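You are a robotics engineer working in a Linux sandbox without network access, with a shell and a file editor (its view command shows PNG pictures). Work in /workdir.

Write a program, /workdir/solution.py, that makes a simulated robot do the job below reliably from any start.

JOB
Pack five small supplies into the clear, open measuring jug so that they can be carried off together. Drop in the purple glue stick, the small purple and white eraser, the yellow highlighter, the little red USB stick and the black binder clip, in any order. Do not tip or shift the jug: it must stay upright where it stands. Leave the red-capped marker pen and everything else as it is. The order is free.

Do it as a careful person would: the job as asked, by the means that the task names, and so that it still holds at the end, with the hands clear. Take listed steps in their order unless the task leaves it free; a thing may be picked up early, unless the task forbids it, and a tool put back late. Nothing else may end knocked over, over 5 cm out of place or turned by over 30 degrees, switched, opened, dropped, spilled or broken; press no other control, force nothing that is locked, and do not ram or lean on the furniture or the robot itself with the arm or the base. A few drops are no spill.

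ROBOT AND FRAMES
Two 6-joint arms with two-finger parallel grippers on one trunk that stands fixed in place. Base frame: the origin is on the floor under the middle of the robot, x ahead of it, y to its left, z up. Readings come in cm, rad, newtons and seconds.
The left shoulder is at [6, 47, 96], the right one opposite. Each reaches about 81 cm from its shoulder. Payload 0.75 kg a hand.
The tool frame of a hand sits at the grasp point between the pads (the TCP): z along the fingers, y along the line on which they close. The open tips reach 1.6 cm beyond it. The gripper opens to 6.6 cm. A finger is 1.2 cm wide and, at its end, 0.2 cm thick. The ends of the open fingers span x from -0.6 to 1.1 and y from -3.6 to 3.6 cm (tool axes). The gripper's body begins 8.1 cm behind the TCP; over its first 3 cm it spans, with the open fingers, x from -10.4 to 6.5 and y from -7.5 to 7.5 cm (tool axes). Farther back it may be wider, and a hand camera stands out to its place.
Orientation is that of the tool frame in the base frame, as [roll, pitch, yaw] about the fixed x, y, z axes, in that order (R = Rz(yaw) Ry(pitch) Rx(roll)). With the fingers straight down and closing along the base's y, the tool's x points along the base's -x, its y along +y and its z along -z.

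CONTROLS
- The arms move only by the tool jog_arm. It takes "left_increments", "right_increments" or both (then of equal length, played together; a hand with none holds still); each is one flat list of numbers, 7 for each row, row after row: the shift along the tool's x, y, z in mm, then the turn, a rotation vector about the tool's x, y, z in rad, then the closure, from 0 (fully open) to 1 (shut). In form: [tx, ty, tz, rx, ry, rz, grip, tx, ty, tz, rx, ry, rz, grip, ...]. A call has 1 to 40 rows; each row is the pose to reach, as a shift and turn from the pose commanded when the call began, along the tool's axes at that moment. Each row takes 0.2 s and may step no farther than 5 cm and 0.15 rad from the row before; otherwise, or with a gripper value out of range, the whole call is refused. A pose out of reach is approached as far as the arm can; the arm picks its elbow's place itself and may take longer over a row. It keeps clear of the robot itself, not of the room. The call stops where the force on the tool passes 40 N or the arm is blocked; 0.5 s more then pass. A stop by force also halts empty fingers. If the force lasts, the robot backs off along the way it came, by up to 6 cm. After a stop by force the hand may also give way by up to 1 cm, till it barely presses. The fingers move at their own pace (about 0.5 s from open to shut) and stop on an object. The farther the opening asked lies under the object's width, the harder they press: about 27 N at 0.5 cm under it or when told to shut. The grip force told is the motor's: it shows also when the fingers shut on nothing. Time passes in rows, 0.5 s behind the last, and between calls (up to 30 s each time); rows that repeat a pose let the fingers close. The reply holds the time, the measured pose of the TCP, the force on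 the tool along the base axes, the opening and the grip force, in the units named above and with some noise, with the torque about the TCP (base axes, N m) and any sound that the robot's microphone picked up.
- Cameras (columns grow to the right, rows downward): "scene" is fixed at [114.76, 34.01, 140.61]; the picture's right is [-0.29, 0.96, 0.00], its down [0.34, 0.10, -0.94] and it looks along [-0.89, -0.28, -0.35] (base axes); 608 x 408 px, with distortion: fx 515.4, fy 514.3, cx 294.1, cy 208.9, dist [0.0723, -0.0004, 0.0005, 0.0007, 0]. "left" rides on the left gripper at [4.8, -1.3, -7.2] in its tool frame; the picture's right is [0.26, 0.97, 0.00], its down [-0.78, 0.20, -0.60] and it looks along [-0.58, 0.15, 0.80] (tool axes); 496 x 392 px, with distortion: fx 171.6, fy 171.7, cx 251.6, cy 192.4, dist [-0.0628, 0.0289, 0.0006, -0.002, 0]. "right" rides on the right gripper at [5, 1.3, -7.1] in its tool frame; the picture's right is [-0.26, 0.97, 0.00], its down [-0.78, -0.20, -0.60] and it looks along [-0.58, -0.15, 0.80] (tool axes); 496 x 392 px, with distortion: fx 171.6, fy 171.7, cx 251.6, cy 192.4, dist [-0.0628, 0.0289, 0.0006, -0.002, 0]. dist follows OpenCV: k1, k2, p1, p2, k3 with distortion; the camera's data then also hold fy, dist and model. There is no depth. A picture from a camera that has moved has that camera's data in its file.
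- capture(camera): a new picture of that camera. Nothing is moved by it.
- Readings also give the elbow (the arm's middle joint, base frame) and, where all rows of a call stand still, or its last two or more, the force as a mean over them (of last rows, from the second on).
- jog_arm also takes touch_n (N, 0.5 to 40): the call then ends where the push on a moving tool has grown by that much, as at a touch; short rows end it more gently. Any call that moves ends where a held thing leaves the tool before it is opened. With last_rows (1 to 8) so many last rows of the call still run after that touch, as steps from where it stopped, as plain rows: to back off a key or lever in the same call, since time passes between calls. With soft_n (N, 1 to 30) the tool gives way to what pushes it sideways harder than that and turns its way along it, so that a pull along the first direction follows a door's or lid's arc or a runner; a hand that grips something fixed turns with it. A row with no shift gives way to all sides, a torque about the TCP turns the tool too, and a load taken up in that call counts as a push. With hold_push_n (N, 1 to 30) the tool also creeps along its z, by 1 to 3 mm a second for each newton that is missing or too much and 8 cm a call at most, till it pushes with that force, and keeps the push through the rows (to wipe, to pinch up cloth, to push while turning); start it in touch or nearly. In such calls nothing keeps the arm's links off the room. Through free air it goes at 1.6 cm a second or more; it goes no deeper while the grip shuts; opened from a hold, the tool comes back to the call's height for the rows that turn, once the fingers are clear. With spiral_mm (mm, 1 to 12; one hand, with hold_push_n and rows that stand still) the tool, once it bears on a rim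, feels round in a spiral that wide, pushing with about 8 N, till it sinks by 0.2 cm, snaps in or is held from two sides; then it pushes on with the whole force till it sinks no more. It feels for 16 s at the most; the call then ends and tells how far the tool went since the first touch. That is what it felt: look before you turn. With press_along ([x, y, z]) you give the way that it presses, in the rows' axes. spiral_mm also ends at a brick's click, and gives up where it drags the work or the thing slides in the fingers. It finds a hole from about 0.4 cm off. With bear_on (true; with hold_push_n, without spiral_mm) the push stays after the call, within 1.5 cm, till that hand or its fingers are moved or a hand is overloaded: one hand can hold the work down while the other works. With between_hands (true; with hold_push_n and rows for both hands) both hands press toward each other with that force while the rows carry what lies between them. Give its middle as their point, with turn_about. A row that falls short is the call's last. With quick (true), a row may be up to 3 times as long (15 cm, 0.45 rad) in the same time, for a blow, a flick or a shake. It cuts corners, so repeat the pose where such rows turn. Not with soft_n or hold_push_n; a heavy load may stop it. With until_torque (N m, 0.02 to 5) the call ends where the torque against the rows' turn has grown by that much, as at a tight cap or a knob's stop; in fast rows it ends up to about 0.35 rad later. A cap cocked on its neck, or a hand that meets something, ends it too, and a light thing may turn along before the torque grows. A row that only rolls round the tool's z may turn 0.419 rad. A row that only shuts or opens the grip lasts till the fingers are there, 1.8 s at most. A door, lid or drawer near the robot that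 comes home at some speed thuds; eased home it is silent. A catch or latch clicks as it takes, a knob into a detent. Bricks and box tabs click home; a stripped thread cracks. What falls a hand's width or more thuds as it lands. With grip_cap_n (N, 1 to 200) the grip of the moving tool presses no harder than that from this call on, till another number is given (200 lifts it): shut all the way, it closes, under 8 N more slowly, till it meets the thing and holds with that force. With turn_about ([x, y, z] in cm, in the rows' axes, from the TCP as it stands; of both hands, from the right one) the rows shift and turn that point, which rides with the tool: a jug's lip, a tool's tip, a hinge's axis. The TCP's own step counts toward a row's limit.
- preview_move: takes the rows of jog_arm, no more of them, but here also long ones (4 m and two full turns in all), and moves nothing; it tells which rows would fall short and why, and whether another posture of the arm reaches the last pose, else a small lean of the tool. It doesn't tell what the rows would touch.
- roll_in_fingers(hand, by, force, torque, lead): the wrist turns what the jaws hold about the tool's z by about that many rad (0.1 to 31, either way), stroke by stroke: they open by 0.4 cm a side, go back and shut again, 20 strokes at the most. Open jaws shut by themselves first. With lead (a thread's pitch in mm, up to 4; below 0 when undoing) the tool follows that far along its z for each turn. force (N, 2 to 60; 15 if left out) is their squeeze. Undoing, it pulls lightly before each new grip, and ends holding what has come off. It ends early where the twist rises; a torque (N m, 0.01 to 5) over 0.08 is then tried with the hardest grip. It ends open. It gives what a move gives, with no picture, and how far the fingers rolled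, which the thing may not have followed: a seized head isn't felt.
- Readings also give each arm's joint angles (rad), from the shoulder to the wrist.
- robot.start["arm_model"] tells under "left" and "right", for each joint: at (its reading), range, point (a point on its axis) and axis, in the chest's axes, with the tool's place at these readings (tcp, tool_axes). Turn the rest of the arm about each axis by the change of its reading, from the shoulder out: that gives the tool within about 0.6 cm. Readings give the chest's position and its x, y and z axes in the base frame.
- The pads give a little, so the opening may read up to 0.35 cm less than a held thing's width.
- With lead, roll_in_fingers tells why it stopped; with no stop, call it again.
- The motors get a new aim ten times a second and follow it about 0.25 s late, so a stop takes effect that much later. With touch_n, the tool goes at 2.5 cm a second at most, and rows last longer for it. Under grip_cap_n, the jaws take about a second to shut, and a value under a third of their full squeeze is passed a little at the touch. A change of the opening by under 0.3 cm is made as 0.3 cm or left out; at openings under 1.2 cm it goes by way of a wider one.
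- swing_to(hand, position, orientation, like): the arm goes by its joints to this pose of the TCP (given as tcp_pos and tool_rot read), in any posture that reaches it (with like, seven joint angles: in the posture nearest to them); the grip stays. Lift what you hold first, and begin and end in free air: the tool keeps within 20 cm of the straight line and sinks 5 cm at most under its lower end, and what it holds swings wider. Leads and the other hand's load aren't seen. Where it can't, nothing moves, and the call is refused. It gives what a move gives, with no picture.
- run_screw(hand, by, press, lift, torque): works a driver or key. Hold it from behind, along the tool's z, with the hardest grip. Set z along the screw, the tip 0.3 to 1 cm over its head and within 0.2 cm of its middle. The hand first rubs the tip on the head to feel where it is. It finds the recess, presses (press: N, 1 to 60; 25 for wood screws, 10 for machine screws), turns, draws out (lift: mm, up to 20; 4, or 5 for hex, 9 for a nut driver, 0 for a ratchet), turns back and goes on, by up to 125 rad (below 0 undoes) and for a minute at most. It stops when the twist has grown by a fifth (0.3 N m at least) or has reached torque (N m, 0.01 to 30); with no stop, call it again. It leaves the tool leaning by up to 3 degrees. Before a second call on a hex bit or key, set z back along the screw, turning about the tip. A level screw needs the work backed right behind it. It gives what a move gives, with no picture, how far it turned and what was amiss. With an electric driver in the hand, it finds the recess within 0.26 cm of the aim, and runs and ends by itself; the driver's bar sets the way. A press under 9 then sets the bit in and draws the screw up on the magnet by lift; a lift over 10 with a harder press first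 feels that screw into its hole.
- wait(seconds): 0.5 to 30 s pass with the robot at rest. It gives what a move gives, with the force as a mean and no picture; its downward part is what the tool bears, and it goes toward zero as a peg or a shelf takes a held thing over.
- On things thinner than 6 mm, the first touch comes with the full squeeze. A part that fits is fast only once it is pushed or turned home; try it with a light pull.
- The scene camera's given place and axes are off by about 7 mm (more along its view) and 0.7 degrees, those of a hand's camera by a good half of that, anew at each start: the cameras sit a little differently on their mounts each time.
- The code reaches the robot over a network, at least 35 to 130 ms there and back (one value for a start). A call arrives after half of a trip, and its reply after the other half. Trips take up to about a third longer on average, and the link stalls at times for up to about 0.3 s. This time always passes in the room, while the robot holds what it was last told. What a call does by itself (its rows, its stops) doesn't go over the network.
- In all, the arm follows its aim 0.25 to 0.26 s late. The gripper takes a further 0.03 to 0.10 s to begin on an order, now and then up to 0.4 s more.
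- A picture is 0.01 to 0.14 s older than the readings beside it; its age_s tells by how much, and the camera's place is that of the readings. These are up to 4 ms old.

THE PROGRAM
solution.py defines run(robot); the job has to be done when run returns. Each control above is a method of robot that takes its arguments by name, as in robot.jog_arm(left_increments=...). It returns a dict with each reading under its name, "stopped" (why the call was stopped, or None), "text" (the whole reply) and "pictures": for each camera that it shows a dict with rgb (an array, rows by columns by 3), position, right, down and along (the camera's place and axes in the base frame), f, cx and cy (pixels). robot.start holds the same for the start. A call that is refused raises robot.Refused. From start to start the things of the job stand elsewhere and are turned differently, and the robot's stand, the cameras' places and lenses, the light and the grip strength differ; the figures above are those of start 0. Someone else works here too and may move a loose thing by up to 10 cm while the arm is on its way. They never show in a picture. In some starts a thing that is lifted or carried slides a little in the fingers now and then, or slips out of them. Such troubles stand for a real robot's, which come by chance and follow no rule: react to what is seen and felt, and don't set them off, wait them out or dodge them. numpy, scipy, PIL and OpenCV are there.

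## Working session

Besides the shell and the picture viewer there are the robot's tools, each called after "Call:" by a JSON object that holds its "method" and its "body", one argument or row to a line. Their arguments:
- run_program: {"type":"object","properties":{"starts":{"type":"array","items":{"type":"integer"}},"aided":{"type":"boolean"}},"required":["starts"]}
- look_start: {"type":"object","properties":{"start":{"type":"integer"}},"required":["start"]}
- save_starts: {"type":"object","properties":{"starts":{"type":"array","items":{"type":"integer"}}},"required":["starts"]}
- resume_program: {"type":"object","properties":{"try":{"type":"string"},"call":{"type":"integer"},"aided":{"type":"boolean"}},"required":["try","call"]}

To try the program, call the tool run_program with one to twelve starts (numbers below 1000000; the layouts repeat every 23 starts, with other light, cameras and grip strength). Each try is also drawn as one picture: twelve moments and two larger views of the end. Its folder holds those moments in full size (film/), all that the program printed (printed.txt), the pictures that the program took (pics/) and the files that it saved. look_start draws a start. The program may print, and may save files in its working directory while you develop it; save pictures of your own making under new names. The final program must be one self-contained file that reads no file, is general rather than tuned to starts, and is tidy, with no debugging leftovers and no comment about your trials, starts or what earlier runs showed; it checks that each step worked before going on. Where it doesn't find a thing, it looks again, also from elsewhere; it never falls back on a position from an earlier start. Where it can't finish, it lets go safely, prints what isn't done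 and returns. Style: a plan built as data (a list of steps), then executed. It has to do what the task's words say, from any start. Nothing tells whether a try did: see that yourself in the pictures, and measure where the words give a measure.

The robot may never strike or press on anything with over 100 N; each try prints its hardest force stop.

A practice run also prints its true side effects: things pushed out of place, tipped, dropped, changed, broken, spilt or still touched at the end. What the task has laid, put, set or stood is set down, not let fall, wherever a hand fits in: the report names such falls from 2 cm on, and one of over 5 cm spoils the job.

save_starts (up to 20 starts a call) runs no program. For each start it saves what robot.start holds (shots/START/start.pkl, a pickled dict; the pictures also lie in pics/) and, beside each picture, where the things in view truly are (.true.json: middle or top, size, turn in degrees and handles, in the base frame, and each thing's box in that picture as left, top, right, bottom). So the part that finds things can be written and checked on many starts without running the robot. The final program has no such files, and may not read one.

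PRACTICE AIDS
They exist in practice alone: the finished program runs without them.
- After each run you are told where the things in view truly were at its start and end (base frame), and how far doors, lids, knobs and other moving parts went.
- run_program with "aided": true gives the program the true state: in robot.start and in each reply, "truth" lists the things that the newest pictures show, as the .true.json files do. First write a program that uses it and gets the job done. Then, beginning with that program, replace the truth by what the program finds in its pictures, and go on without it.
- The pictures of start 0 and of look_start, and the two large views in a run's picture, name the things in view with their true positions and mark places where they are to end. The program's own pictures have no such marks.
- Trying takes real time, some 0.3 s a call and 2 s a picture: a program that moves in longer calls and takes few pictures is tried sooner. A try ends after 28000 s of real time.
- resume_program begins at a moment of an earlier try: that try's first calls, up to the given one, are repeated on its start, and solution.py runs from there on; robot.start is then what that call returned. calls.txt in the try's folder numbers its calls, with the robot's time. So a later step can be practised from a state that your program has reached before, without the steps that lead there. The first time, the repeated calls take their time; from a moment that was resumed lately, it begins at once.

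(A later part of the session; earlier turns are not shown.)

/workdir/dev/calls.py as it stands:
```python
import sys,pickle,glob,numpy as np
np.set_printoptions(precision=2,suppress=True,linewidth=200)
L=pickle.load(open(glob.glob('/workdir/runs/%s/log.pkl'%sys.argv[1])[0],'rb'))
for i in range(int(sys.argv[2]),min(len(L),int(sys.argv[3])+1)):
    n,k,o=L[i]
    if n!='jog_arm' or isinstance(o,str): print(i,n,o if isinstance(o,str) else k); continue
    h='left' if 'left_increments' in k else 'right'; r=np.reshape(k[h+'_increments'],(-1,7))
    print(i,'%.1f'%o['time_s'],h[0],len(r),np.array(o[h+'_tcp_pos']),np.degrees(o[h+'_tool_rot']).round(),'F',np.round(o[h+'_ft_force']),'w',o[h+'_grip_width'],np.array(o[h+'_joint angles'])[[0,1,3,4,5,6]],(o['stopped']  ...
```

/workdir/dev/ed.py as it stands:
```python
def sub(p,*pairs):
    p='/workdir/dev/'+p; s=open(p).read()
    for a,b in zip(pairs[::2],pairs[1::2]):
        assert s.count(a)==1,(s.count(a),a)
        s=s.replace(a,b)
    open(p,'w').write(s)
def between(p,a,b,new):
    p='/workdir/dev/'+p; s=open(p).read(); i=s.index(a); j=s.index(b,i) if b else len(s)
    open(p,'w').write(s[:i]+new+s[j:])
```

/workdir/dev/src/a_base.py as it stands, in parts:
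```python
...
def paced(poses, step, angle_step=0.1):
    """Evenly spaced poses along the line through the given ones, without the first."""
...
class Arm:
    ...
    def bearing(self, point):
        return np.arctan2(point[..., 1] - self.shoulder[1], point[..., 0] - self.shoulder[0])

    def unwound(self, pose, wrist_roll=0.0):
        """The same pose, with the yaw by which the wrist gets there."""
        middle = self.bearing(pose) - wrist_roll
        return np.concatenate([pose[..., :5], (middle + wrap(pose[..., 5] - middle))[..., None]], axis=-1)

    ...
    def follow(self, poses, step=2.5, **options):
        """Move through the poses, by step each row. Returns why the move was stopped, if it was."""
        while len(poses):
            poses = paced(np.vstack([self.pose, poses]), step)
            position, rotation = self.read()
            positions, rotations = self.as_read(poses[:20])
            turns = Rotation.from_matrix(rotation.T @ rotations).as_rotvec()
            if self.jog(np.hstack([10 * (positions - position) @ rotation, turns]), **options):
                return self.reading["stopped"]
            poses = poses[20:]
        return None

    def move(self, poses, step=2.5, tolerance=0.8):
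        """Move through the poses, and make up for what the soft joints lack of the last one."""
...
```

View /workdir/runs/008_start0/film.png

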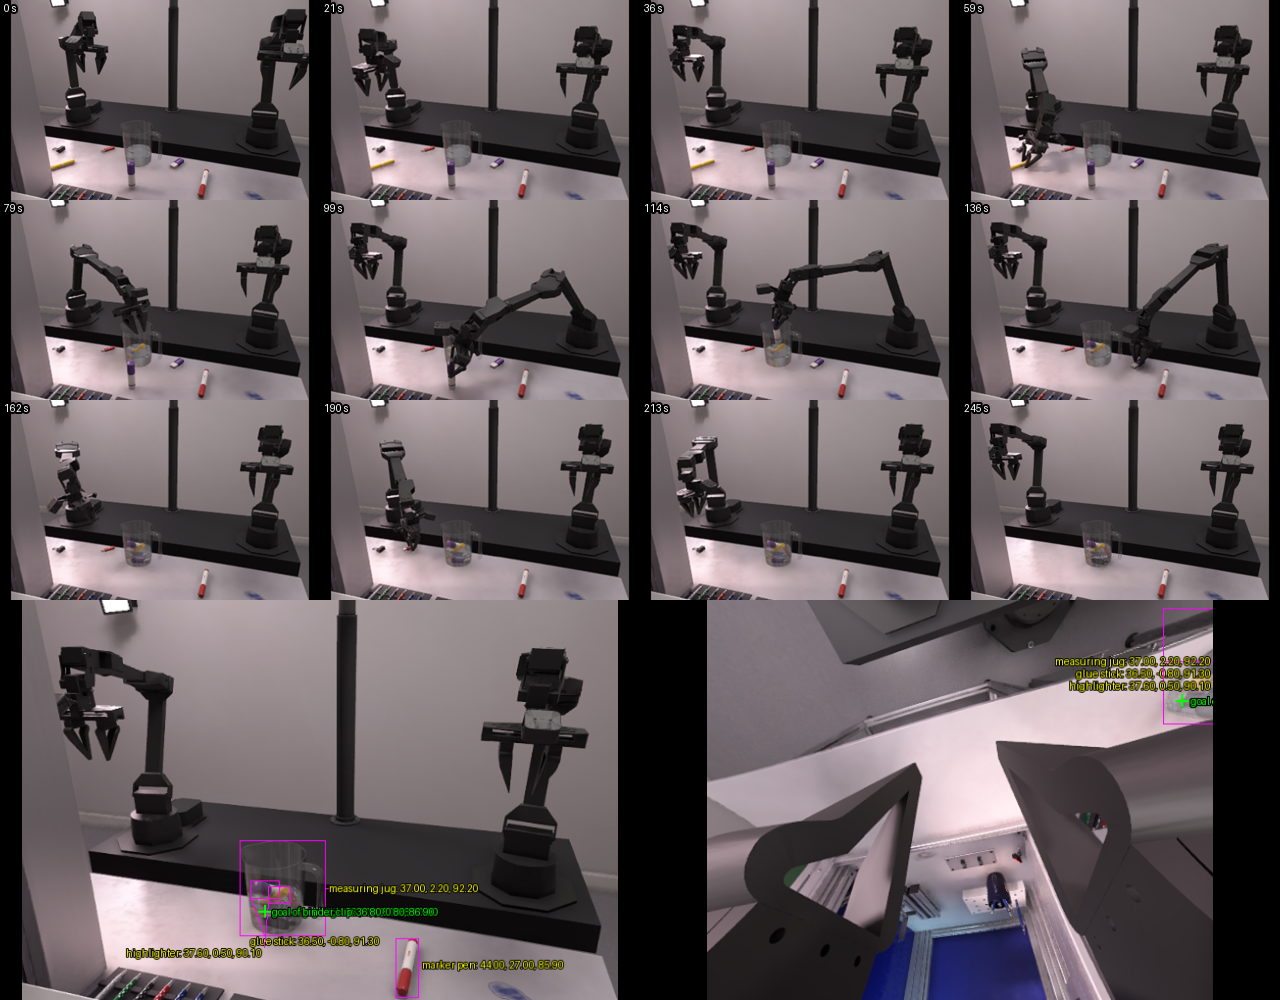

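Call:
{"method": "run_program", "body": {
  "starts": [1,2,3,4,5,6,7,8,9,10,11],
  "aided": true
}}

```text
start 1: the program ran to its end; ended at 227 s after 146 calls; force stops 0; side effects: none; picture: runs/009_start1/film.png
truly, at the start (base frame, cm): glue stick middle [54.0, 20.9, 89.8], turned -159.0 degrees; measuring jug middle [41.0, -0.2, 92.2], turned -72.0 degrees; eraser middle [34.3, 24.5, 85.6], turned -83.0 degrees; highlighter middle [47.8, -30.7, 85.8], turned -61.0 degrees; usb stick middle [33.3, -24.2, 85.4], turned 129.0 degrees; binder clip middle [39.3, -22.6, 85.8], turned 177.0 degrees; marker pen middle [44.0, 27.0, 85.9], turned 0.0 degrees
truly, at the end (base frame, cm): glue stick middle [41.1, 0.0, 91.6], turned -128.0 degrees; measuring jug middle [41.0, -0.2, 92.2], turned -73.0 degrees; eraser middle [38.5, 4.0, 88.7], turned 78.0 degrees; highlighter middle [40.6, 1.5, 90.0], turned -119.0 degrees; usb stick middle [39.4, 1.7, 86.3], turned 47.0 degrees; binder clip middle [38.5, 1.7, 90.1], turned -174.0 degrees; marker pen middle [44.0, 27.0, 85.9], turned 0.0 degrees
truly, parts that move: pen case lid turns from 0 (shut) to 100 (open) degrees: -0 at the start, -0 to -0 on the way, -0 at the end; pen case lid turns from 0 (shut) to 100 (open) degrees: -0 at the start, -0 to -0 on the way, -0 at the end; pen case lid turns from 0 (shut) to 100 (open) degrees: -0 at the start, -0 to -0 on the way, -0 at the end; pen button slides from 0 (shut) to 5 (open) mm: -0 at the start, -0 to -0 on the way, -0 at the end
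packed ['highlighter', 'glue stick', 'eraser', 'USB stick', 'binder clip']
calls [146, 227.0] cpu 7

start 2: the program ran to its end; ended at 633 s after 652 calls; force stops 1, the hardest at 44 N; side effects: none; picture: runs/009_start2/film.png
truly, at the start (base frame, cm): glue stick middle [53.9, 25.2, 89.8], turned 132.0 degrees; measuring jug middle [39.2, 3.9, 92.2], turned 176.0 degrees; eraser middle [35.8, 18.0, 85.6], turned -47.0 degrees; highlighter middle [50.6, -22.3, 85.8], turned 54.0 degrees; usb stick middle [39.6, -17.3, 85.4], turned 29.0 degrees; binder clip middle [33.7, -24.3, 85.8], turned 75.0 degrees; marker pen middle [44.0, 32.0, 85.9], turned 0.0 degrees
truly, at the end (base frame, cm): glue stick middle [41.7, 2.9, 91.4], turned 124.0 degrees; measuring jug middle [39.2, 3.9, 92.2], turned 176.0 degrees; eraser middle [35.8, 18.0, 85.6], turned -47.0 degrees; highlighter middle [40.6, 4.2, 90.0], turned -119.0 degrees; usb stick middle [39.6, -17.3, 85.4], turned 29.0 degrees; binder clip middle [33.7, -24.3, 85.8], turned 75.0 degrees; marker pen middle [44.0, 32.0, 85.9], turned 0.0 degrees; index card middle [63.0, 35.0, 85.1], turned -86.0 degrees; pen case lid middle [61.8, 16.0, 86.9], turned to -0.0 degrees (shut 0.0, open 100.0); pen case middle [62.0, 16.0, 85.8], turned -90.0 degrees; top drawer unit drawer middle [57.0, 27.0, 58.8], slid to 0.0 (shut 0.0, open 45.5); rubber stamp middle [76.0, 33.0, 88.9], turned -80.0 degrees; pen case lid middle [73.8, 16.5, 86.9], turned to -0.0 degrees (shut 0.0, open 100.0); pen case middle [74.0, 16.5, 85.8], turned -90.0 degrees; blank ballpoint pen middle [64.9, 2.6, 86.2], turned -90.0 degrees; blank ballpoint pen middle [64.9, -0.4, 86.2], turned -90.0 degrees
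truly, parts that move: pen case lid turns from 0 (shut) to 100 (open) degrees: -0 at the start, -0 to -0 on the way, -0 at the end; pen case lid turns from 0 (shut) to 100 (open) degrees: -0 at the start, -0 to -0 on the way, -0 at the end; pen case lid turns from 0 (shut) to 100 (open) degrees: -0 at the start, -0 to -0 on the way, -0 at the end; pen button slides from 0 (shut) to 5 (open) mm: -0 at the start, -0 to -0 on the way, -0 at the end; top drawer unit drawer slides from 0 (shut) to 455 (open) mm: 0 at the start, 0 to 0 on the way, 0 at the end
grip: the fingers met something above the table
lift: stopped in row 3 (right hand): the held thing left the tool; the commanded pose is now the measured one
hover: the eraser is not where it was
hover: stopped in row 2 (left hand): the force on the tool passed its limit at 44 N (the readings are from aft
her exception occurred:

Traceback (most recent call last):
  File "solution.py", line 1214, in run
    try: _run(r)
         ~~~~^^^
  File "solution.py", line 1169, in run
    job.recover(name)
    ~~~~~~~~~~~^^^^^^
  File "solution.py", line 1143, in recover
    self.retreat(name)
    ~~~~~~~~~~~~^^^^^^
  File "solution.py", line 944, in retreat
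    self.arm.move(plan_retreat(self.world, self.arm, ignore), step=1.5, tolerance=1.0)
    ~~~~~~~~~~~~~^^^^^^^^^^^^^^^^^^^^^^^^^^^^^^^^^^^^^^^^^^^^^^^^^^^^^^^^^^^^^^^^^^^^^
  File "solution.py", line 365, in move
    raise Setback(f"the {self.side} hand does not get where it should")
<run_path>.Setback: the left hand does not get where it should

calls [652, 632.5] cpu 9

start 3: the program ran to its end; ended at 527 s after 560 calls; force stops 0; side effects: none; picture: runs/009_start3/film.png
truly, at the start (base frame, cm): glue stick middle [56.1, 9.4, 89.8], turned -129.0 degrees; measuring jug middle [45.3, -5.4, 92.2], turned 3.0 degrees; eraser middle [55.0, 16.3, 85.6], turned 74.0 degrees; highlighter middle [58.7, -16.0, 85.8], turned -86.0 degrees; usb stick middle [40.2, -18.2, 85.4], turned 97.0 degrees; binder clip middle [41.7, -31.5, 85.8], turned 121.0 degrees; marker pen middle [49.0, 22.0, 85.9], turned 0.0 degrees
truly, at the end (base frame, cm): glue stick middle [42.9, -5.0, 91.6], turned -179.0 degrees; measuring jug middle [45.3, -5.4, 92.2], turned 3.0 degrees; eraser middle [55.0, 16.3, 85.6], turned 74.0 degrees; highlighter middle [44.2, -5.7, 90.0], turned 30.0 degrees; usb stick middle [40.2, -18.2, 85.4], turned 97.0 degrees; binder clip middle [41.7, -31.5, 85.8], turned 121.0 degrees; marker pen middle [49.0, 22.0, 85.9], turned 0.0 degrees; index card middle [68.0, 25.0, 85.1], turned -86.0 degrees
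truly, parts that move: pen case lid turns from 0 (shut) to 100 (open) degrees: -0 at the start, -0 to -0 on the way, -0 at the end; pen button slides from 0 (shut) to 5 (open) mm: -0 at the start, -0 to -0 on the way, -0 at the end; pen case lid turns from 0 (shut) to 100 (open) degrees: -0 at the start, -0 to -0 on the way, -0 at the end; pen case lid turns from 0 (shut) to 100 (open) degrees: -0 at the start, -0 to -0 on the way, -0 at the end; main switch turns from 0 (shut) to 90 (open) degrees: 90 at the start, 90 to 90 on the way, 90 at the end; laser enable switch turns from 0 (shut) to 90 (open) degrees: 0 at the start, 0 to 0 on the way, 0 at the end
close_in: the hand has no room at the highlighter
hover: the glue stick lies otherwise than it did
hover: the left hand does not get where it should
hover: the left hand does not get where it should
hover: the left hand does not get where it should
hover: the left hand does not get where it should
hover: the left hand does not get where it should
hover: the left hand does not get where it should
hover: the left hand does not get where it should
hover: the left hand does not get where it should
hover: the left hand does not get where it should
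rest: the left hand does not get where it should
^^^^^^^^^^^^^^^^^^^^^^^^^^^^^^
  File "solution.py", line 941, in travel
    arm.move(plan_route(self.world, arm, goal), tolerance=tolerance)
    ~~~~~~~~^^^^^^^^^^^^^^^^^^^^^^^^^^^^^^^^^^^^^^^^^^^^^^^^^^^^^^^^
  File "solution.py", line 365, in move
    raise Setback(f"the {self.side} hand does not get where it should")
<run_path>.Setback: the left hand does not get where it should

During handling of the above exception, another exception occurred:

Traceback (most recent call last):
  File "solution.py", line 1214, in run
    try: _run(r)
         ~~~~^^^
  File "solution.py", line 1168, in run
    name = step.arguments[0]
           ~~~~~~~~~~~~~~^^^
IndexError: tuple index out of range

calls [560, 527.2] cpu 8

start 4: the program ran to its end; ended at 533 s after 562 calls; force stops 1, the hardest at 46 N; side effects: none; picture: runs/009_start4/film.png
truly, at the start (base frame, cm): glue stick middle [43.7, 17.8, 89.8], turned 83.0 degrees; measuring jug middle [42.1, -1.4, 92.2], turned -4.0 degrees; eraser middle [44.2, 11.9, 85.6], turned 97.0 degrees; highlighter middle [48.8, -27.2, 85.8], turned 95.0 degrees; usb stick middle [38.3, -15.7, 85.4], turned 42.0 degrees; binder clip middle [40.4, -22.8, 85.8], turned -15.0 degrees; marker pen middle [44.0, 27.0, 85.9], turned 0.0 degrees
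truly, at the end (base frame, cm): glue stick middle [41.0, -1.4, 88.8], turned 168.0 degrees; measuring jug middle [42.1, -1.4, 92.2], turned -4.0 degrees; eraser middle [44.2, 11.9, 85.6], turned 97.0 degrees; highlighter middle [39.7, 0.0, 90.3], turned -135.0 degrees; usb stick middle [38.3, -15.7, 85.4], turned 42.0 degrees; binder clip middle [40.4, -22.8, 85.8], turned -15.0 degrees; marker pen middle [43.8, 25.1, 86.0], turned 11.0 degrees; index card middle [63.0, 30.0, 85.1], turned -86.0 degrees; pen case lid middle [61.8, 11.0, 86.9], turned to -0.0 degrees (shut 0.0, open 100.0); pen case middle [62.0, 11.0, 85.8], turned -90.0 degrees; ink pad middle [66.0, 48.0, 85.8], turned -90.0 degrees; top drawer unit drawer middle [57.0, 22.0, 58.8], slid to 0.0 (shut 0.0, open 45.5); rubber stamp middle [76.0, 28.0, 88.9], turned -80.0 degrees; pen case lid middle [73.8, 11.5, 86.9], turned to -0.0 degrees (shut 0.0, open 100.0); pen case middle [74.0, 11.5, 85.8], turned -90.0 degrees; blank ballpoint pen middle [64.9, -2.5, 86.2], turned -90.0 degrees
truly, parts that move: pen case lid turns from 0 (shut) to 100 (open) degrees: -0 at the start, -0 to -0 on the way, -0 at the end; pen case lid turns from 0 (shut) to 100 (open) degrees: -0 at the start, -0 to -0 on the way, -0 at the end; pen case lid turns from 0 (shut) to 100 (open) degrees: -0 at the start, -0 to -0 on the way, -0 at the end; emergency stop slides from 0 (shut) to 8 (open) mm: 0 at the start, 0 to 0 on the way, 0 at the end; top drawer unit drawer slides from 0 (shut) to 455 (open) mm: 0 at the start, 0 to 0 on the way, 0 at the end
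hover: stopped in row 2 (left hand): the force on the tool passed its limit at 46 N (the readings are from aft
her exception occurred:

Traceback (most recent call last):
  File "solution.py", line 1214, in run
    try: _run(r)
         ~~~~^^^
  File "solution.py", line 1169, in run
    job.recover(name)
    ~~~~~~~~~~~^^^^^^
  File "solution.py", line 1143, in recover
    self.retreat(name)
    ~~~~~~~~~~~~^^^^^^
  File "solution.py", line 944, in retreat
    self.arm.move(plan_retreat(self.world, self.arm, ignore), step=1.5, tolerance=1.0)
    ~~~~~~~~~~~~~^^^^^^^^^^^^^^^^^^^^^^^^^^^^^^^^^^^^^^^^^^^^^^^^^^^^^^^^^^^^^^^^^^^^^
  File "solution.py", line 365, in move
    raise Setback(f"the {self.side} hand does not get where it should")
<run_path>.Setback: the left hand does not get where it should

calls [562, 532.7] cpu 8

start 5: the program ran to its end; ended at 311 s after 311 calls; force stops 1, the hardest at 48 N; side effects: none; picture: runs/009_start5/film.png
truly, at the start (base frame, cm): glue stick middle [55.1, 15.3, 89.8], turned -168.0 degrees; measuring jug middle [41.0, 3.1, 92.2], turned 164.0 degrees; eraser middle [38.9, 16.5, 85.6], turned 135.0 degrees; highlighter middle [48.6, -10.4, 85.8], turned 162.0 degrees; usb stick middle [38.1, -12.7, 85.4], turned 171.0 degrees; binder clip middle [52.3, -23.4, 85.8], turned 85.0 degrees
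truly, at the end (base frame, cm): glue stick middle [41.2, 0.7, 89.9], turned -161.0 degrees; measuring jug middle [41.0, 3.1, 92.2], turned 164.0 degrees; eraser middle [37.9, 15.5, 85.6], turned 127.0 degrees; highlighter middle [43.7, 2.0, 90.2], turned 54.0 degrees; usb stick middle [38.1, -12.7, 85.4], turned 171.0 degrees; binder clip middle [52.3, -23.4, 85.8], turned 85.0 degrees; marker pen middle [44.0, 32.0, 85.9], turned 0.0 degrees; pen case lid middle [61.8, 16.0, 86.9], turned to -0.0 degrees (shut 0.0, open 100.0); pen case middle [62.0, 16.0, 85.8], turned -90.0 degrees; index card middle [63.0, 35.0, 85.1], turned -86.0 degrees; top drawer unit drawer middle [57.0, 27.0, 58.8], slid to 0.0 (shut 0.0, open 45.5); blank ballpoint pen middle [64.9, 2.5, 86.2], turned -90.0 degrees; pen case lid middle [73.8, 16.5, 86.9], turned to -0.0 degrees (shut 0.0, open 100.0); pen case middle [74.0, 16.5, 85.8], turned -90.0 degrees; blank ballpoint pen middle [64.9, -0.5, 86.2], turned -90.0 degrees; rubber stamp middle [76.0, 33.0, 88.9], turned -80.0 degrees
truly, parts that move: pen case lid turns from 0 (shut) to 100 (open) degrees: -0 at the start, -0 to -0 on the way, -0 at the end; pen case lid turns from 0 (shut) to 100 (open) degrees: -0 at the start, -0 to -0 on the way, -0 at the end; pen case lid turns from 0 (shut) to 100 (open) degrees: -0 at the start, -0 to -0 on the way, -0 at the end; pen button slides from 0 (shut) to 5 (open) mm: -0 at the start, -0 to -0 on the way, -0 at the end; top drawer unit drawer slides from 0 (shut) to 455 (open) mm: 0 at the start, 0 to 0 on the way, 0 at the end
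grip: the fingers met something above the table
grip: the fingers did not get the eraser
hover: stopped in row 2 (left hand): the force on the tool passed its limit at 48 N (the readings are from aft
her exception occurred:

Traceback (most recent call last):
  File "solution.py", line 1214, in run
    try: _run(r)
         ~~~~^^^
  File "solution.py", line 1169, in run
    job.recover(name)
    ~~~~~~~~~~~^^^^^^
  File "solution.py", line 1143, in recover
    self.retreat(name)
    ~~~~~~~~~~~~^^^^^^
  File "solution.py", line 944, in retreat
    self.arm.move(plan_retreat(self.world, self.arm, ignore), step=1.5, tolerance=1.0)
    ~~~~~~~~~~~~~^^^^^^^^^^^^^^^^^^^^^^^^^^^^^^^^^^^^^^^^^^^^^^^^^^^^^^^^^^^^^^^^^^^^^
  File "solution.py", line 365, in move
    raise Setback(f"the {self.side} hand does not get where it should")
<run_path>.Setback: the left hand does not get where it should

calls [311, 311.5] cpu 7

start 6: the program ran to its end; ended at 271 s after 172 calls; force stops 0; side effects: none; picture: runs/009_start6/film.png
truly, at the start (base frame, cm): glue stick middle [56.3, 25.7, 89.8], turned -166.0 degrees; measuring jug middle [45.5, 6.8, 92.2], turned -126.0 degrees; eraser middle [31.5, 21.8, 85.6], turned 94.0 degrees; highlighter middle [43.3, -12.3, 85.8], turned -120.0 degrees; usb stick middle [34.8, -14.7, 85.4], turned 49.0 degrees; binder clip middle [49.3, -30.3, 85.8], turned -10.0 degrees; marker pen middle [44.0, 27.0, 85.9], turned 0.0 degrees
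truly, at the end (base frame, cm): glue stick middle [46.3, 7.5, 91.5], turned -138.0 degrees; measuring jug middle [45.5, 6.8, 92.2], turned -126.0 degrees; highlighter middle [46.7, 8.3, 89.7], turned -124.0 degrees; usb stick middle [46.3, 11.5, 86.6], turned 5.0 degrees; binder clip middle [44.9, 9.9, 90.1], turned 143.0 degrees; marker pen middle [44.0, 27.0, 85.9], turned 0.0 degrees
truly, parts that move: pen case lid turns from 0 (shut) to 100 (open) degrees: -0 at the start, -0 to -0 on the way, -0 at the end; pen case lid turns from 0 (shut) to 100 (open) degrees: -0 at the start, -0 to -0 on the way, -0 at the end; pen case lid turns from 0 (shut) to 100 (open) degrees: -0 at the start, -0 to -0 on the way, -0 at the end; main switch turns from 0 (shut) to 90 (open) degrees: 90 at the start, 90 to 90 on the way, 90 at the end; emergency stop slides from 0 (shut) to 8 (open) mm: 0 at the start, 0 to 0 on the way, 0 at the end
grip: the fingers met something above the table
grip: the fingers met something above the table
packed ['highlighter', 'glue stick', 'eraser', 'USB stick', 'binder clip']
calls [172, 271.0] cpu 8

start 7: the program ran to its end; ended at 800 s after 951 calls; force stops 0; side effects: none; picture: runs/009_start7/film.png
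truly, at the start (base frame, cm): glue stick middle [54.5, 3.8, 89.8], turned -113.0 degrees; measuring jug middle [41.0, -7.9, 92.2], turned 2.0 degrees; eraser middle [33.3, 4.5, 85.6], turned -121.0 degrees; highlighter middle [52.4, -37.4, 85.8], turned -59.0 degrees; usb stick middle [46.1, -24.2, 85.4], turned 135.0 degrees; binder clip middle [37.7, -25.6, 85.8], turned -25.0 degrees; marker pen middle [44.0, 22.0, 85.9], turned 0.0 degrees
truly, at the end (base frame, cm): glue stick middle [38.1, -8.3, 91.6], turned -163.0 degrees; measuring jug middle [41.0, -7.9, 92.2], turned 3.0 degrees; eraser middle [33.3, 4.5, 85.6], turned -121.0 degrees; highlighter middle [39.4, -7.7, 90.0], turned -130.0 degrees; usb stick middle [46.1, -24.2, 85.4], turned 135.0 degrees; binder clip middle [37.7, -25.6, 85.8], turned -25.0 degrees; marker pen middle [44.0, 22.0, 85.9], turned 0.0 degrees; index card middle [63.0, 25.0, 85.1], turned -86.0 degrees; pen case lid middle [61.8, 6.0, 86.9], turned to -0.0 degrees (shut 0.0, open 100.0); ink pad middle [66.0, 43.0, 85.8], turned -90.0 degrees; pen case middle [62.0, 6.0, 85.8], turned -90.0 degrees; rubber stamp middle [76.0, 23.0, 88.9], turned -80.0 degrees
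truly, parts that move: pen case lid turns from 0 (shut) to 100 (open) degrees: -0 at the start, -0 to -0 on the way, -0 at the end; pen case lid turns from 0 (shut) to 100 (open) degrees: -0 at the start, -0 to -0 on the way, -0 at the end; pen case lid turns from 0 (shut) to 100 (open) degrees: -0 at the start, -0 to -0 on the way, -0 at the end; emergency stop slides from 0 (shut) to 8 (open) mm: 0 at the start, 0 to 0 on the way, 0 at the end; top drawer unit drawer slides from 0 (shut) to 455 (open) mm: 0 at the start, 0 to 0 on the way, 0 at the end
close_in: the highlighter lies otherwise than it did
hover: the left hand does not get where it should
hover: the left hand does not get where it should
close_in: the left hand does not get where it should
hover: the left hand does not get where it should
hover: the left hand does not get where it should
hover: the left hand does not get where it should
hover: the left hand does not get where it should
hover: the left hand does not get where it should
hover: the left hand does not get where it should
rest: the left hand does not get where it should
^^^^^^^^^^^^^^^^^^^^^^^^^^^^^^
  File "solution.py", line 941, in travel
    arm.move(plan_route(self.world, arm, goal), tolerance=tolerance)
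    ~~~~~~~~^^^^^^^^^^^^^^^^^^^^^^^^^^^^^^^^^^^^^^^^^^^^^^^^^^^^^^^^
  File "solution.py", line 365, in move
    raise Setback(f"the {self.side} hand does not get where it should")
<run_path>.Setback: the left hand does not get where it should

During handling of the above exception, another exception occurred:

Traceback (most recent call last):
  File "solution.py", line 1214, in run
    try: _run(r)
         ~~~~^^^
  File "solution.py", line 1168, in run
    name = step.arguments[0]
           ~~~~~~~~~~~~~~^^^
IndexError: tuple index out of range

calls [951, 799.9] cpu 11

start 8: the program ran to its end; ended at 551 s after 612 calls; force stops 1, the hardest at 48 N; side effects: none; picture: runs/009_start8/film.png
truly, at the start (base frame, cm): glue stick middle [53.0, 14.2, 89.8], turned 152.0 degrees; measuring jug middle [39.6, 1.6, 92.2], turned -118.0 degrees; eraser middle [33.3, 20.3, 85.6], turned -99.0 degrees; highlighter middle [43.3, -23.7, 85.8], turned -35.0 degrees; usb stick middle [41.3, -13.0, 85.4], turned 179.0 degrees; binder clip middle [40.6, -34.3, 85.8], turned 166.0 degrees; marker pen middle [44.0, 32.0, 85.9], turned 0.0 degrees
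truly, at the end (base frame, cm): glue stick middle [40.0, 1.7, 91.1], turned -166.0 degrees; measuring jug middle [39.6, 1.6, 92.2], turned -118.0 degrees; eraser middle [33.3, 20.3, 85.6], turned -99.0 degrees; highlighter middle [40.8, 3.2, 89.7], turned -113.0 degrees; usb stick middle [41.3, -13.0, 85.4], turned 179.0 degrees; binder clip middle [40.6, -34.3, 85.8], turned 166.0 degrees; marker pen middle [44.0, 32.0, 85.9], turned 0.0 degrees; index card middle [63.0, 35.0, 85.1], turned -86.0 degrees; pen case lid middle [61.8, 16.0, 86.9], turned to -0.0 degrees (shut 0.0, open 100.0); pen case middle [62.0, 16.0, 85.8], turned -90.0 degrees; top drawer unit drawer middle [57.0, 27.0, 58.8], slid to 0.0 (shut 0.0, open 45.5); rubber stamp middle [76.0, 33.0, 88.9], turned -80.0 degrees; pen case lid middle [73.8, 16.5, 86.9], turned to -0.0 degrees (shut 0.0, open 100.0); blank ballpoint pen middle [64.9, 2.6, 86.2], turned -90.0 degrees; pen case middle [74.0, 16.5, 85.8], turned -90.0 degrees
truly, parts that move: pen case lid turns from 0 (shut) to 100 (open) degrees: -0 at the start, -0 to -0 on the way, -0 at the end; pen case lid turns from 0 (shut) to 100 (open) degrees: -0 at the start, -0 to -0 on the way, -0 at the end; pen case lid turns from 0 (shut) to 100 (open) degrees: -0 at the start, -0 to -0 on the way, -0 at the end; pen button slides from 0 (shut) to 5 (open) mm: -0 at the start, -0 to -0 on the way, -0 at the end; top drawer unit drawer slides from 0 (shut) to 455 (open) mm: 0 at the start, 0 to 0 on the way, 0 at the end
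hover: stopped in row 2 (left hand): the force on the tool passed its limit at 48 N (the readings are from aft
her exception occurred:

Traceback (most recent call last):
  File "solution.py", line 1214, in run
    try: _run(r)
         ~~~~^^^
  File "solution.py", line 1169, in run
    job.recover(name)
    ~~~~~~~~~~~^^^^^^
  File "solution.py", line 1143, in recover
    self.retreat(name)
    ~~~~~~~~~~~~^^^^^^
  File "solution.py", line 944, in retreat
    self.arm.move(plan_retreat(self.world, self.arm, ignore), step=1.5, tolerance=1.0)
    ~~~~~~~~~~~~~^^^^^^^^^^^^^^^^^^^^^^^^^^^^^^^^^^^^^^^^^^^^^^^^^^^^^^^^^^^^^^^^^^^^^
  File "solution.py", line 365, in move
    raise Setback(f"the {self.side} hand does not get where it should")
<run_path>.Setback: the left hand does not get where it should

calls [612, 551.3] cpu 7

start 9: the program ran to its end; ended at 269 s after 168 calls; force stops 0; side effects: none; picture: runs/009_start9/film.png
truly, at the start (base frame, cm): glue stick middle [34.5, 12.1, 89.8], turned -137.0 degrees; measuring jug middle [41.7, -1.1, 92.2], turned -167.0 degrees; eraser middle [42.8, 21.5, 85.6], turned -95.0 degrees; highlighter middle [48.8, -16.7, 85.8], turned 69.0 degrees; usb stick middle [32.3, -20.4, 85.4], turned -126.0 degrees; binder clip middle [51.5, -28.7, 85.8], turned 32.0 degrees; marker pen middle [44.0, 27.0, 85.9], turned 0.0 degrees
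truly, at the end (base frame, cm): glue stick middle [40.8, -3.0, 90.3], turned -151.0 degrees; measuring jug middle [41.7, -1.1, 92.2], turned -168.0 degrees; eraser middle [40.9, 0.1, 88.7], turned -51.0 degrees; highlighter middle [43.4, -0.7, 90.0], turned -121.0 degrees; usb stick middle [43.4, -1.6, 85.8], turned -95.0 degrees; marker pen middle [44.0, 27.0, 85.9], turned 0.0 degrees
truly, parts that move: pen case lid turns from 0 (shut) to 100 (open) degrees: -0 at the start, -0 to -0 on the way, -0 at the end; pen case lid turns from 0 (shut) to 100 (open) degrees: -0 at the start, -0 to -0 on the way, -0 at the end; pen case lid turns from 0 (shut) to 100 (open) degrees: -0 at the start, -0 to -0 on the way, -0 at the end; emergency stop slides from 0 (shut) to 8 (open) mm: 0 at the start, 0 to 0 on the way, 0 at the end; pen button slides from 0 (shut) to 5 (open) mm: -0 at the start, -0 to -0 on the way, -0 at the end; start button slides from 0 (shut) to 5 (open) mm: -0 at the start, -0 to -0 on the way, -0 at the end
lift: stopped in row 6 (right hand): the held thing left the tool; the commanded pose is now the measured one
hover: the binder clip is not where it was
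packed ['highlighter', 'glue stick', 'eraser', 'USB stick', 'binder clip']
calls [168, 269.4] cpu 9

start 10: the program ran to its end; ended at 856 s after 849 calls; force stops 1, the hardest at 40 N; side effects: none; picture: runs/009_start10/film.png
truly, at the start (base frame, cm): glue stick middle [54.2, 17.4, 89.8], turned 115.0 degrees; measuring jug middle [36.7, -9.4, 92.2], turned -3.0 degrees; eraser middle [34.4, 9.2, 85.6], turned -19.0 degrees; highlighter middle [49.8, -33.1, 85.8], turned 52.0 degrees; usb stick middle [51.1, -22.5, 85.4], turned 72.0 degrees; binder clip middle [34.7, -40.2, 85.8], turned -169.0 degrees; marker pen middle [44.0, 22.0, 85.9], turned 0.0 degrees
truly, at the end (base frame, cm): glue stick middle [33.8, -10.0, 91.7], turned 165.0 degrees; measuring jug middle [36.7, -9.5, 92.2], turned -3.0 degrees; eraser middle [34.4, 9.2, 85.6], turned -19.0 degrees; highlighter middle [34.7, -9.0, 90.0], turned -100.0 degrees; usb stick middle [45.6, -24.3, 85.4], turned 72.0 degrees; marker pen middle [44.0, 22.0, 85.9], turned 0.0 degrees; ink pad middle [66.0, 43.0, 85.8], turned -90.0 degrees
truly, parts that move: pen case lid turns from 0 (shut) to 100 (open) degrees: -0 at the start, -0 to -0 on the way, -0 at the end; pen case lid turns from 0 (shut) to 100 (open) degrees: -0 at the start, -0 to -0 on the way, -0 at the end; pen case lid turns from 0 (shut) to 100 (open) degrees: -0 at the start, -0 to -0 on the way, -0 at the end; emergency stop slides from 0 (shut) to 8 (open) mm: 0 at the start, 0 to 0 on the way, 0 at the end; main switch turns from 0 (shut) to 90 (open) degrees: 90 at the start, 90 to 90 on the way, 90 at the end; top drawer unit drawer slides from 0 (shut) to 455 (open) mm: 0 at the start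, 0 to 0 on the way, 0 at the end; pen button slides from 0 (shut) to 5 (open) mm: -0 at the start, -0 to -0 on the way, -0 at the end
grip: the fingers met something above the table
hover: stopped in row 4 (left hand): the force on the tool passed its limit at 40 N (the readings are from aft
grip: the fingers met something above the table
hover: the left hand does not get where it should
grip: the fingers did not get the USB stick
hover: the USB stick lies otherwise than it did
packed ['highlighter', 'glue stick', 'binder clip']
calls [849, 855.4] cpu 11

start 11: the program ran to its end; ended at 822 s after 898 calls; force stops 0; side effects: none; picture: runs/009_start11/film.png
truly, at the start (base frame, cm): glue stick middle [59.0, 19.9, 89.8], turned 39.0 degrees; measuring jug middle [51.6, -3.6, 92.2], turned -178.0 degrees; eraser middle [45.5, 7.4, 85.6], turned 173.0 degrees; highlighter middle [57.0, -17.4, 85.8], turned 114.0 degrees; usb stick middle [39.8, -14.7, 85.4], turned 118.0 degrees; binder clip middle [49.7, -34.9, 85.8], turned -141.0 degrees; marker pen middle [49.0, 22.0, 85.9], turned 0.0 degrees
truly, at the end (base frame, cm): glue stick middle [51.7, -3.5, 91.4], turned 0.0 degrees; measuring jug middle [51.6, -3.6, 92.2], turned -178.0 degrees; eraser middle [45.5, 7.4, 85.6], turned 173.0 degrees; highlighter middle [53.3, -3.2, 89.9], turned -159.0 degrees; usb stick middle [53.9, -5.8, 88.4], turned 116.0 degrees; binder clip middle [56.7, -4.3, 87.9], turned 80.0 degrees; marker pen middle [49.0, 22.0, 85.9], turned 0.0 degrees
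truly, parts that move: pen case lid turns from 0 (shut) to 100 (open) degrees: -0 at the start, -0 to -0 on the way, -0 at the end; pen case lid turns from 0 (shut) to 100 (open) degrees: -0 at the start, -0 to -0 on the way, -0 at the end; pen case lid turns from 0 (shut) to 100 (open) degrees: -0 at the start, -0 to -0 on the way, -0 at the end; pen button slides from 0 (shut) to 5 (open) mm: -0 at the start, -0 to -0 on the way, -0 at the end; main switch turns from 0 (shut) to 90 (open) degrees: 90 at the start, 90 to 90 on the way, 90 at the end; top drawer unit drawer slides from 0 (shut) to 455 (open) mm: 0 at the start, 0 to 0 on the way, 0 at the end; emergency stop slides from 0 (shut) to 8 (open) mm: 0 at the start, 0 to 0 on the way, 0 at the end
grip: the fingers met something above the table
hover: stopped in row 2 (left hand): the arm was blocked; the commanded pose is now the measured one
hover: the left hand does not get where it should
hover: the eraser lies otherwise than it did
hover: the USB stick is not where it was
packed ['highlighter', 'glue stick', 'USB stick', 'binder clip']
calls [898, 821.8] cpu 11
```

```bash
cd /workdir/dev; grep -n "eraser left" ../runs/009_start8/log.txt | head -2; n=$(grep "eraser left" ../runs/009_start8/log.txt | head -1 | awk '{print $1}'); python calls.py 009_start8 $((n-1)) $((n+7)); python calls.py 009_start8 2 9
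```

```text
68: 78 113.2 eraser left [33.34 20.63 86.6 ] [ 0.   -0.   81.12] 5.00
77 113.2 l 3 [ 36.53   7.47 107.68] [-180.   26.  126.] F [ 11. -14.   6.] w 3.66 [ 0.9   0.18  1.36  0.03  1.15 -0.05] 
78 capture {'camera': 'left'}
79 118.3 l 20 [ 33.74  18.39 103.64] [-175.   -4. -124.] F [ 12. -12.   4.] w 3.66 [0.78 0.07 1.57 0.05 1.41 1.75] 
80 121.7 l 20 [ 33.73  18.62 103.62] [178.  -5. -50.] F [ 5. -5. -1.] w 3.66 [0.78 0.07 1.57 0.04 1.42 3.05] 
81 122.4 l 20 [ 33.9   18.77 103.63] [178.  -5. -49.] F [ 9. -9.  2.] w 3.66 [0.77 0.07 1.57 0.05 1.42 3.05] 
82 123.2 l 20 [ 33.95  18.87 103.66] [177.  -5. -49.] F [ 10. -11.   4.] w 3.66 [0.76 0.07 1.57 0.05 1.42 3.05] 
83 124.0 l 20 [ 34.05  18.98 103.62] [177.  -5. -48.] F [11. -9.  3.] w 3.66 [0.76 0.07 1.57 0.06 1.42 3.05] 
84 124.8 l 20 [ 34.12  19.1  103.66] [177.  -5. -48.] F [ 4. -4. -2.] w 3.66 [0.75 0.07 1.57 0.06 1.42 3.05] 
85 125.6 l 20 [ 34.22  19.19 103.65] [177.  -5. -47.] F [ 8. -9.  4.] w 3.66 [0.74 0.07 1.57 0.07 1.42 3.05] 
2 1.7 l 5 [ 30.99  38.06 112.05] [180.   3. 180.] F [ 6. -2.  8.] w 6.6 [ 0.36 -0.32  1.7  -0.02  1.72  0.35] 
3 capture {'camera': 'left'}
4 4.1 l 8 [ 32.88  20.32 111.87] [180.   6. 155.] F [-11.  10. -10.] w 6.6 [ 0.81  0.02  1.35 -0.04  1.68  0.35] 
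5 capture {'camera': 'left'}
6 7.2 l 12 [ 41.05  29.47 113.  ] [180.   0.  90.] F [-15.   7. -13.] w 6.6 [ 0.46  0.15  1.15 -0.    1.84 -1.11] 
7 capture {'camera': 'left'}
8 9.2 l 6 [ 39.93  15.44 111.93] [-180.   11.  111.] F [-15.  13. -11.] w 6.6 [ 0.71  0.29  0.99  0.09  1.7  -0.48] 
9 capture {'camera': 'left'}
```

```bash
cd /workdir/dev; python - <<'E'
from ed import *
sub('src/a_base.py',"middle = self.bearing(pose) - wrist_roll","middle = self.bearing(pose) + self.outward * wrist_roll",
"            poses = poses[20:]\n","""            poses = poses[20:]
            if len(poses) and len(paced([self.pose, poses[0]], 2.5)) > 3:
                return f"the {self.side} hand falls behind its way"
""")
E
for i in 2 5 6 10 11; do grep -B8 "PRINT grip: the fingers met" ../runs/009_start$i/log.txt | grep -E "touch|aim|truth" | sed "s/^/$i: /"; done; echo; grep -h touch ../runs/009*/log.txt | awk '{printf "%s ", $4}'
```

```text
2:  33  51.4   aim [ 50.77 -21.72] [-0.01 -0.21] 0.15
2:  36  54.7   aim [ 50.8  -21.83] [ 0.03 -0.11] 0.24
2:  39  58.5   touch 1.89 [-1.8, -0.8, -2.1] True
2:  40  59.7   touch 1.90 [-2.5, -0.5, 0.7] True
5:  32  48.4   aim [ 48.09 -10.42] [-0.12  0.19] -1.13
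5:  34  50.7   aim [ 48.28 -10.54] [ 0.19 -0.12] 0.98
5:  36  53.7   touch 1.76 [10.8, 7.0, 0.3] True
5:  37  54.7   touch 1.79 [-4.6, -3.8, 0.5] True
6:  33  51.6   aim [ 43.07 -12.8 ] [-0.08  0.04] -0.86
6:  36  55.0   aim [ 43.07 -12.85] [ 0.   -0.05] 0.17
6:  38  58.0   touch 1.44 [0.0, -0.2, -2.3] True
6:  39  58.8   touch 1.44 [-2.6, -2.1, -1.9] True
6: 114 172.6   aim [ 34.59 -15.35] [-0.11  0.36] -10.58
6: 116 175.2   aim [ 34.63 -15.32] [0.04 0.03] 0.48
6: 118 179.1   touch 1.10 [2.3, 4.1, -1.8] True
6: 119 180.1   touch 1.10 [-0.9, 0.5, -1.4] True
10:  86 143.1   aim [33.43  9.03] [-0.06 -0.14] -0.37
10:  89 146.5   aim [33.49  9.22] [0.06 0.19] 0.03
10:  91 149.7   touch 2.10 [-3.5, 3.0, -1.5] True
10:  92 150.7   touch 2.12 [-7.4, 9.1, -2.2] True
10: 792 756.2   aim [32.25 10.42] [-1.23  1.2 ] -0.63
10: 794 758.8   aim [32.7  10.18] [ 0.45 -0.24] -0.14
10: 796 762.4   touch 1.63 [-15.9, 17.1, -3.1] True
10: 797 763.6   touch 1.75 [-16.3, 17.6, -3.0] True
11:  33  48.7   aim [ 56.9  -16.94] [-0.01  0.15] 3.89
11:  35  51.1   aim [ 56.95 -17.04] [ 0.05 -0.11] -1.18
11:  37  54.1   touch 1.75 [-2.6, -0.3, -2.5] True
11:  38  55.3   touch 1.76 [8.0, 4.1, 1.9] True

0.07 0.05 -0.09 -0.06 0.03 0.05 0.03 0.04 -0.28 -0.27 2.10 2.12 1.63 1.75 -0.34 -0.22 -0.01 -0.02 1.75 1.76 0.34 0.39 0.05 0.05 0.04 0.04 1.89 1.90 1.08 1.09 0.13 0.23 0.86 0.86 0.47 0.49 1.76 1.79 0.00 0.00 1.01 1.01 1.44 1.44 0.07 0.07 -0.04 -0.04 1.10 1.10 -0.02 -0.03 -0.02 -0.02 0.32 0.36 0.03 0.03 0.14 0.15 0.11 0.20 0.01 0.01 0.02 0.02 0.24 0.24 
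```

```bash
cd /workdir/dev; python calls.py 009_start2 35 40 | cut -c1-150;  python calls.py 009_start5 33 37| cut -c1-150; python calls.py 009_start6 115 119| cut -c1-150; python calls.py 009_start11 34 38| cut -c1-150; python calls.py 009_start1 34 38| cut -c1-150
```

```text
35 54.7 r 1 [ 47.85 -25.84  91.74] [178. -21.  58.] F [4. 0. 6.] w 4.41 [0.39 0.26 1.76 0.26 0.81 2.38] 
36 capture {'camera': 'right'}
37 56.4 r 4 [ 48.08 -25.25  88.62] [178. -20.  58.] F [-9. -5.  4.] w 4.41 [0.4  0.33 1.77 0.26 0.76 2.38] 
38 57.2 r 1 [ 48.28 -25.11  88.73] [178. -21.  58.] F [-8. -4.  1.] w 4.41 [0.4  0.33 1.76 0.26 0.74 2.37] 
39 58.5 r 16 [ 48.36 -25.04  88.48] [178. -21.  58.] F [-2. -1. -2.] w 4.41 [0.41 0.34 1.76 0.27 0.74 2.37] stopped in row 3 (right hand): the force o
40 59.7 r 15 [ 48.37 -25.03  88.49] [178. -21.  58.] F [-2. -0.  1.] w 4.41 [0.41 0.34 1.76 0.27 0.74 2.37] stopped in row 3 (right hand): the force o
33 50.7 r 8 [ 48.03 -11.92  92.85] [-163.    6.  -22.] F [4. 0. 6.] w 4.39 [ 0.61  0.58  1.2   0.26  1.18 -2.2 ] 
34 capture {'camera': 'right'}
35 52.4 r 5 [ 48.17 -11.62  89.52] [-164.    6.  -22.] F [2. 2. 6.] w 4.39 [ 0.61  0.62  1.23  0.27  1.12 -2.23] 
36 53.7 r 17 [ 48.05 -11.53  88.84] [-164.    6.  -22.] F [11.  7.  0.] w 4.39 [ 0.61  0.64  1.23  0.27  1.11 -2.23] stopped in row 4 (right hand): th
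37 54.7 r 14 [ 47.94 -11.68  88.87] [-164.    6.  -22.] F [-5. -4.  0.] w 4.39 [ 0.61  0.64  1.23  0.26  1.12 -2.23] stopped in row 2 (right hand): th
115 175.2 r 9 [ 35.11 -14.75  92.61] [-179.   -1. -135.] F [3. 2. 6.] w 4.66 [ 0.84  0.33  1.58 -0.01  1.25  0.05] 
116 capture {'camera': 'right'}
117 177.0 r 5 [ 34.94 -14.86  89.16] [-180.   -0. -135.] F [2. 3. 5.] w 4.66 [ 0.84  0.37  1.64 -0.01  1.14  0.05] 
118 179.1 r 17 [ 34.93 -14.75  87.7 ] [-180.   -1. -134.] F [ 2.  4. -2.] w 4.66 [ 0.84  0.4   1.65 -0.    1.12  0.04] stopped in row 7 (right hand): 
119 180.1 r 11 [ 34.84 -14.88  87.7 ] [-180.   -2. -135.] F [-1.  0. -1.] w 4.66 [ 0.84  0.4   1.65 -0.    1.13  0.04] stopped in row 2 (right hand): 
34 51.1 r 8 [ 56.12 -19.25  92.87] [166. -10. 105.] F [2. 2. 6.] w 4.8 [0.46 0.62 1.12 0.13 1.13 1.76] 
35 capture {'camera': 'right'}
36 52.9 r 5 [ 56.3  -18.53  89.4 ] [166. -10. 104.] F [-1. -1.  5.] w 4.8 [0.48 0.67 1.15 0.13 1.05 1.78] 
37 54.1 r 16 [ 56.38 -18.5   88.91] [166. -10. 104.] F [-3. -0. -2.] w 4.8 [0.48 0.68 1.15 0.13 1.04 1.77] stopped in row 3 (right hand): the force on
38 55.3 r 14 [ 56.4  -18.47  88.92] [166. -10. 104.] F [8. 4. 2.] w 4.8 [0.48 0.68 1.15 0.13 1.04 1.77] stopped in row 3 (right hand): the force on th
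34 capture {'camera': 'right'}
35 52.1 r 4 [ 46.56 -28.49  89.01] [180. -20. -62.] F [2. 3. 7.] w 4.4 [ 0.58  0.43  1.59 -0.38  1.19 -1.32] 
36 55.3 r 17 [ 46.72 -29.3   86.66] [178. -20. -62.] F [-8. -5. -1.] w 4.4 [ 0.56  0.47  1.62 -0.38  1.15 -1.31] stopped in row 13 (right hand): the f
37 56.7 r 8 [ 46.89 -29.22  86.64] [179. -20. -62.] F [-2. -0. -1.] w 4.4 [ 0.56  0.47  1.62 -0.38  1.13 -1.31] stopped in row 4 (right hand): the for
38 57.5 r 1 [ 46.8  -29.29  86.65] [179. -20. -62.] F [-4. -2. -2.] w 4.4 [ 0.56  0.47  1.62 -0.38  1.14 -1.31] 
```

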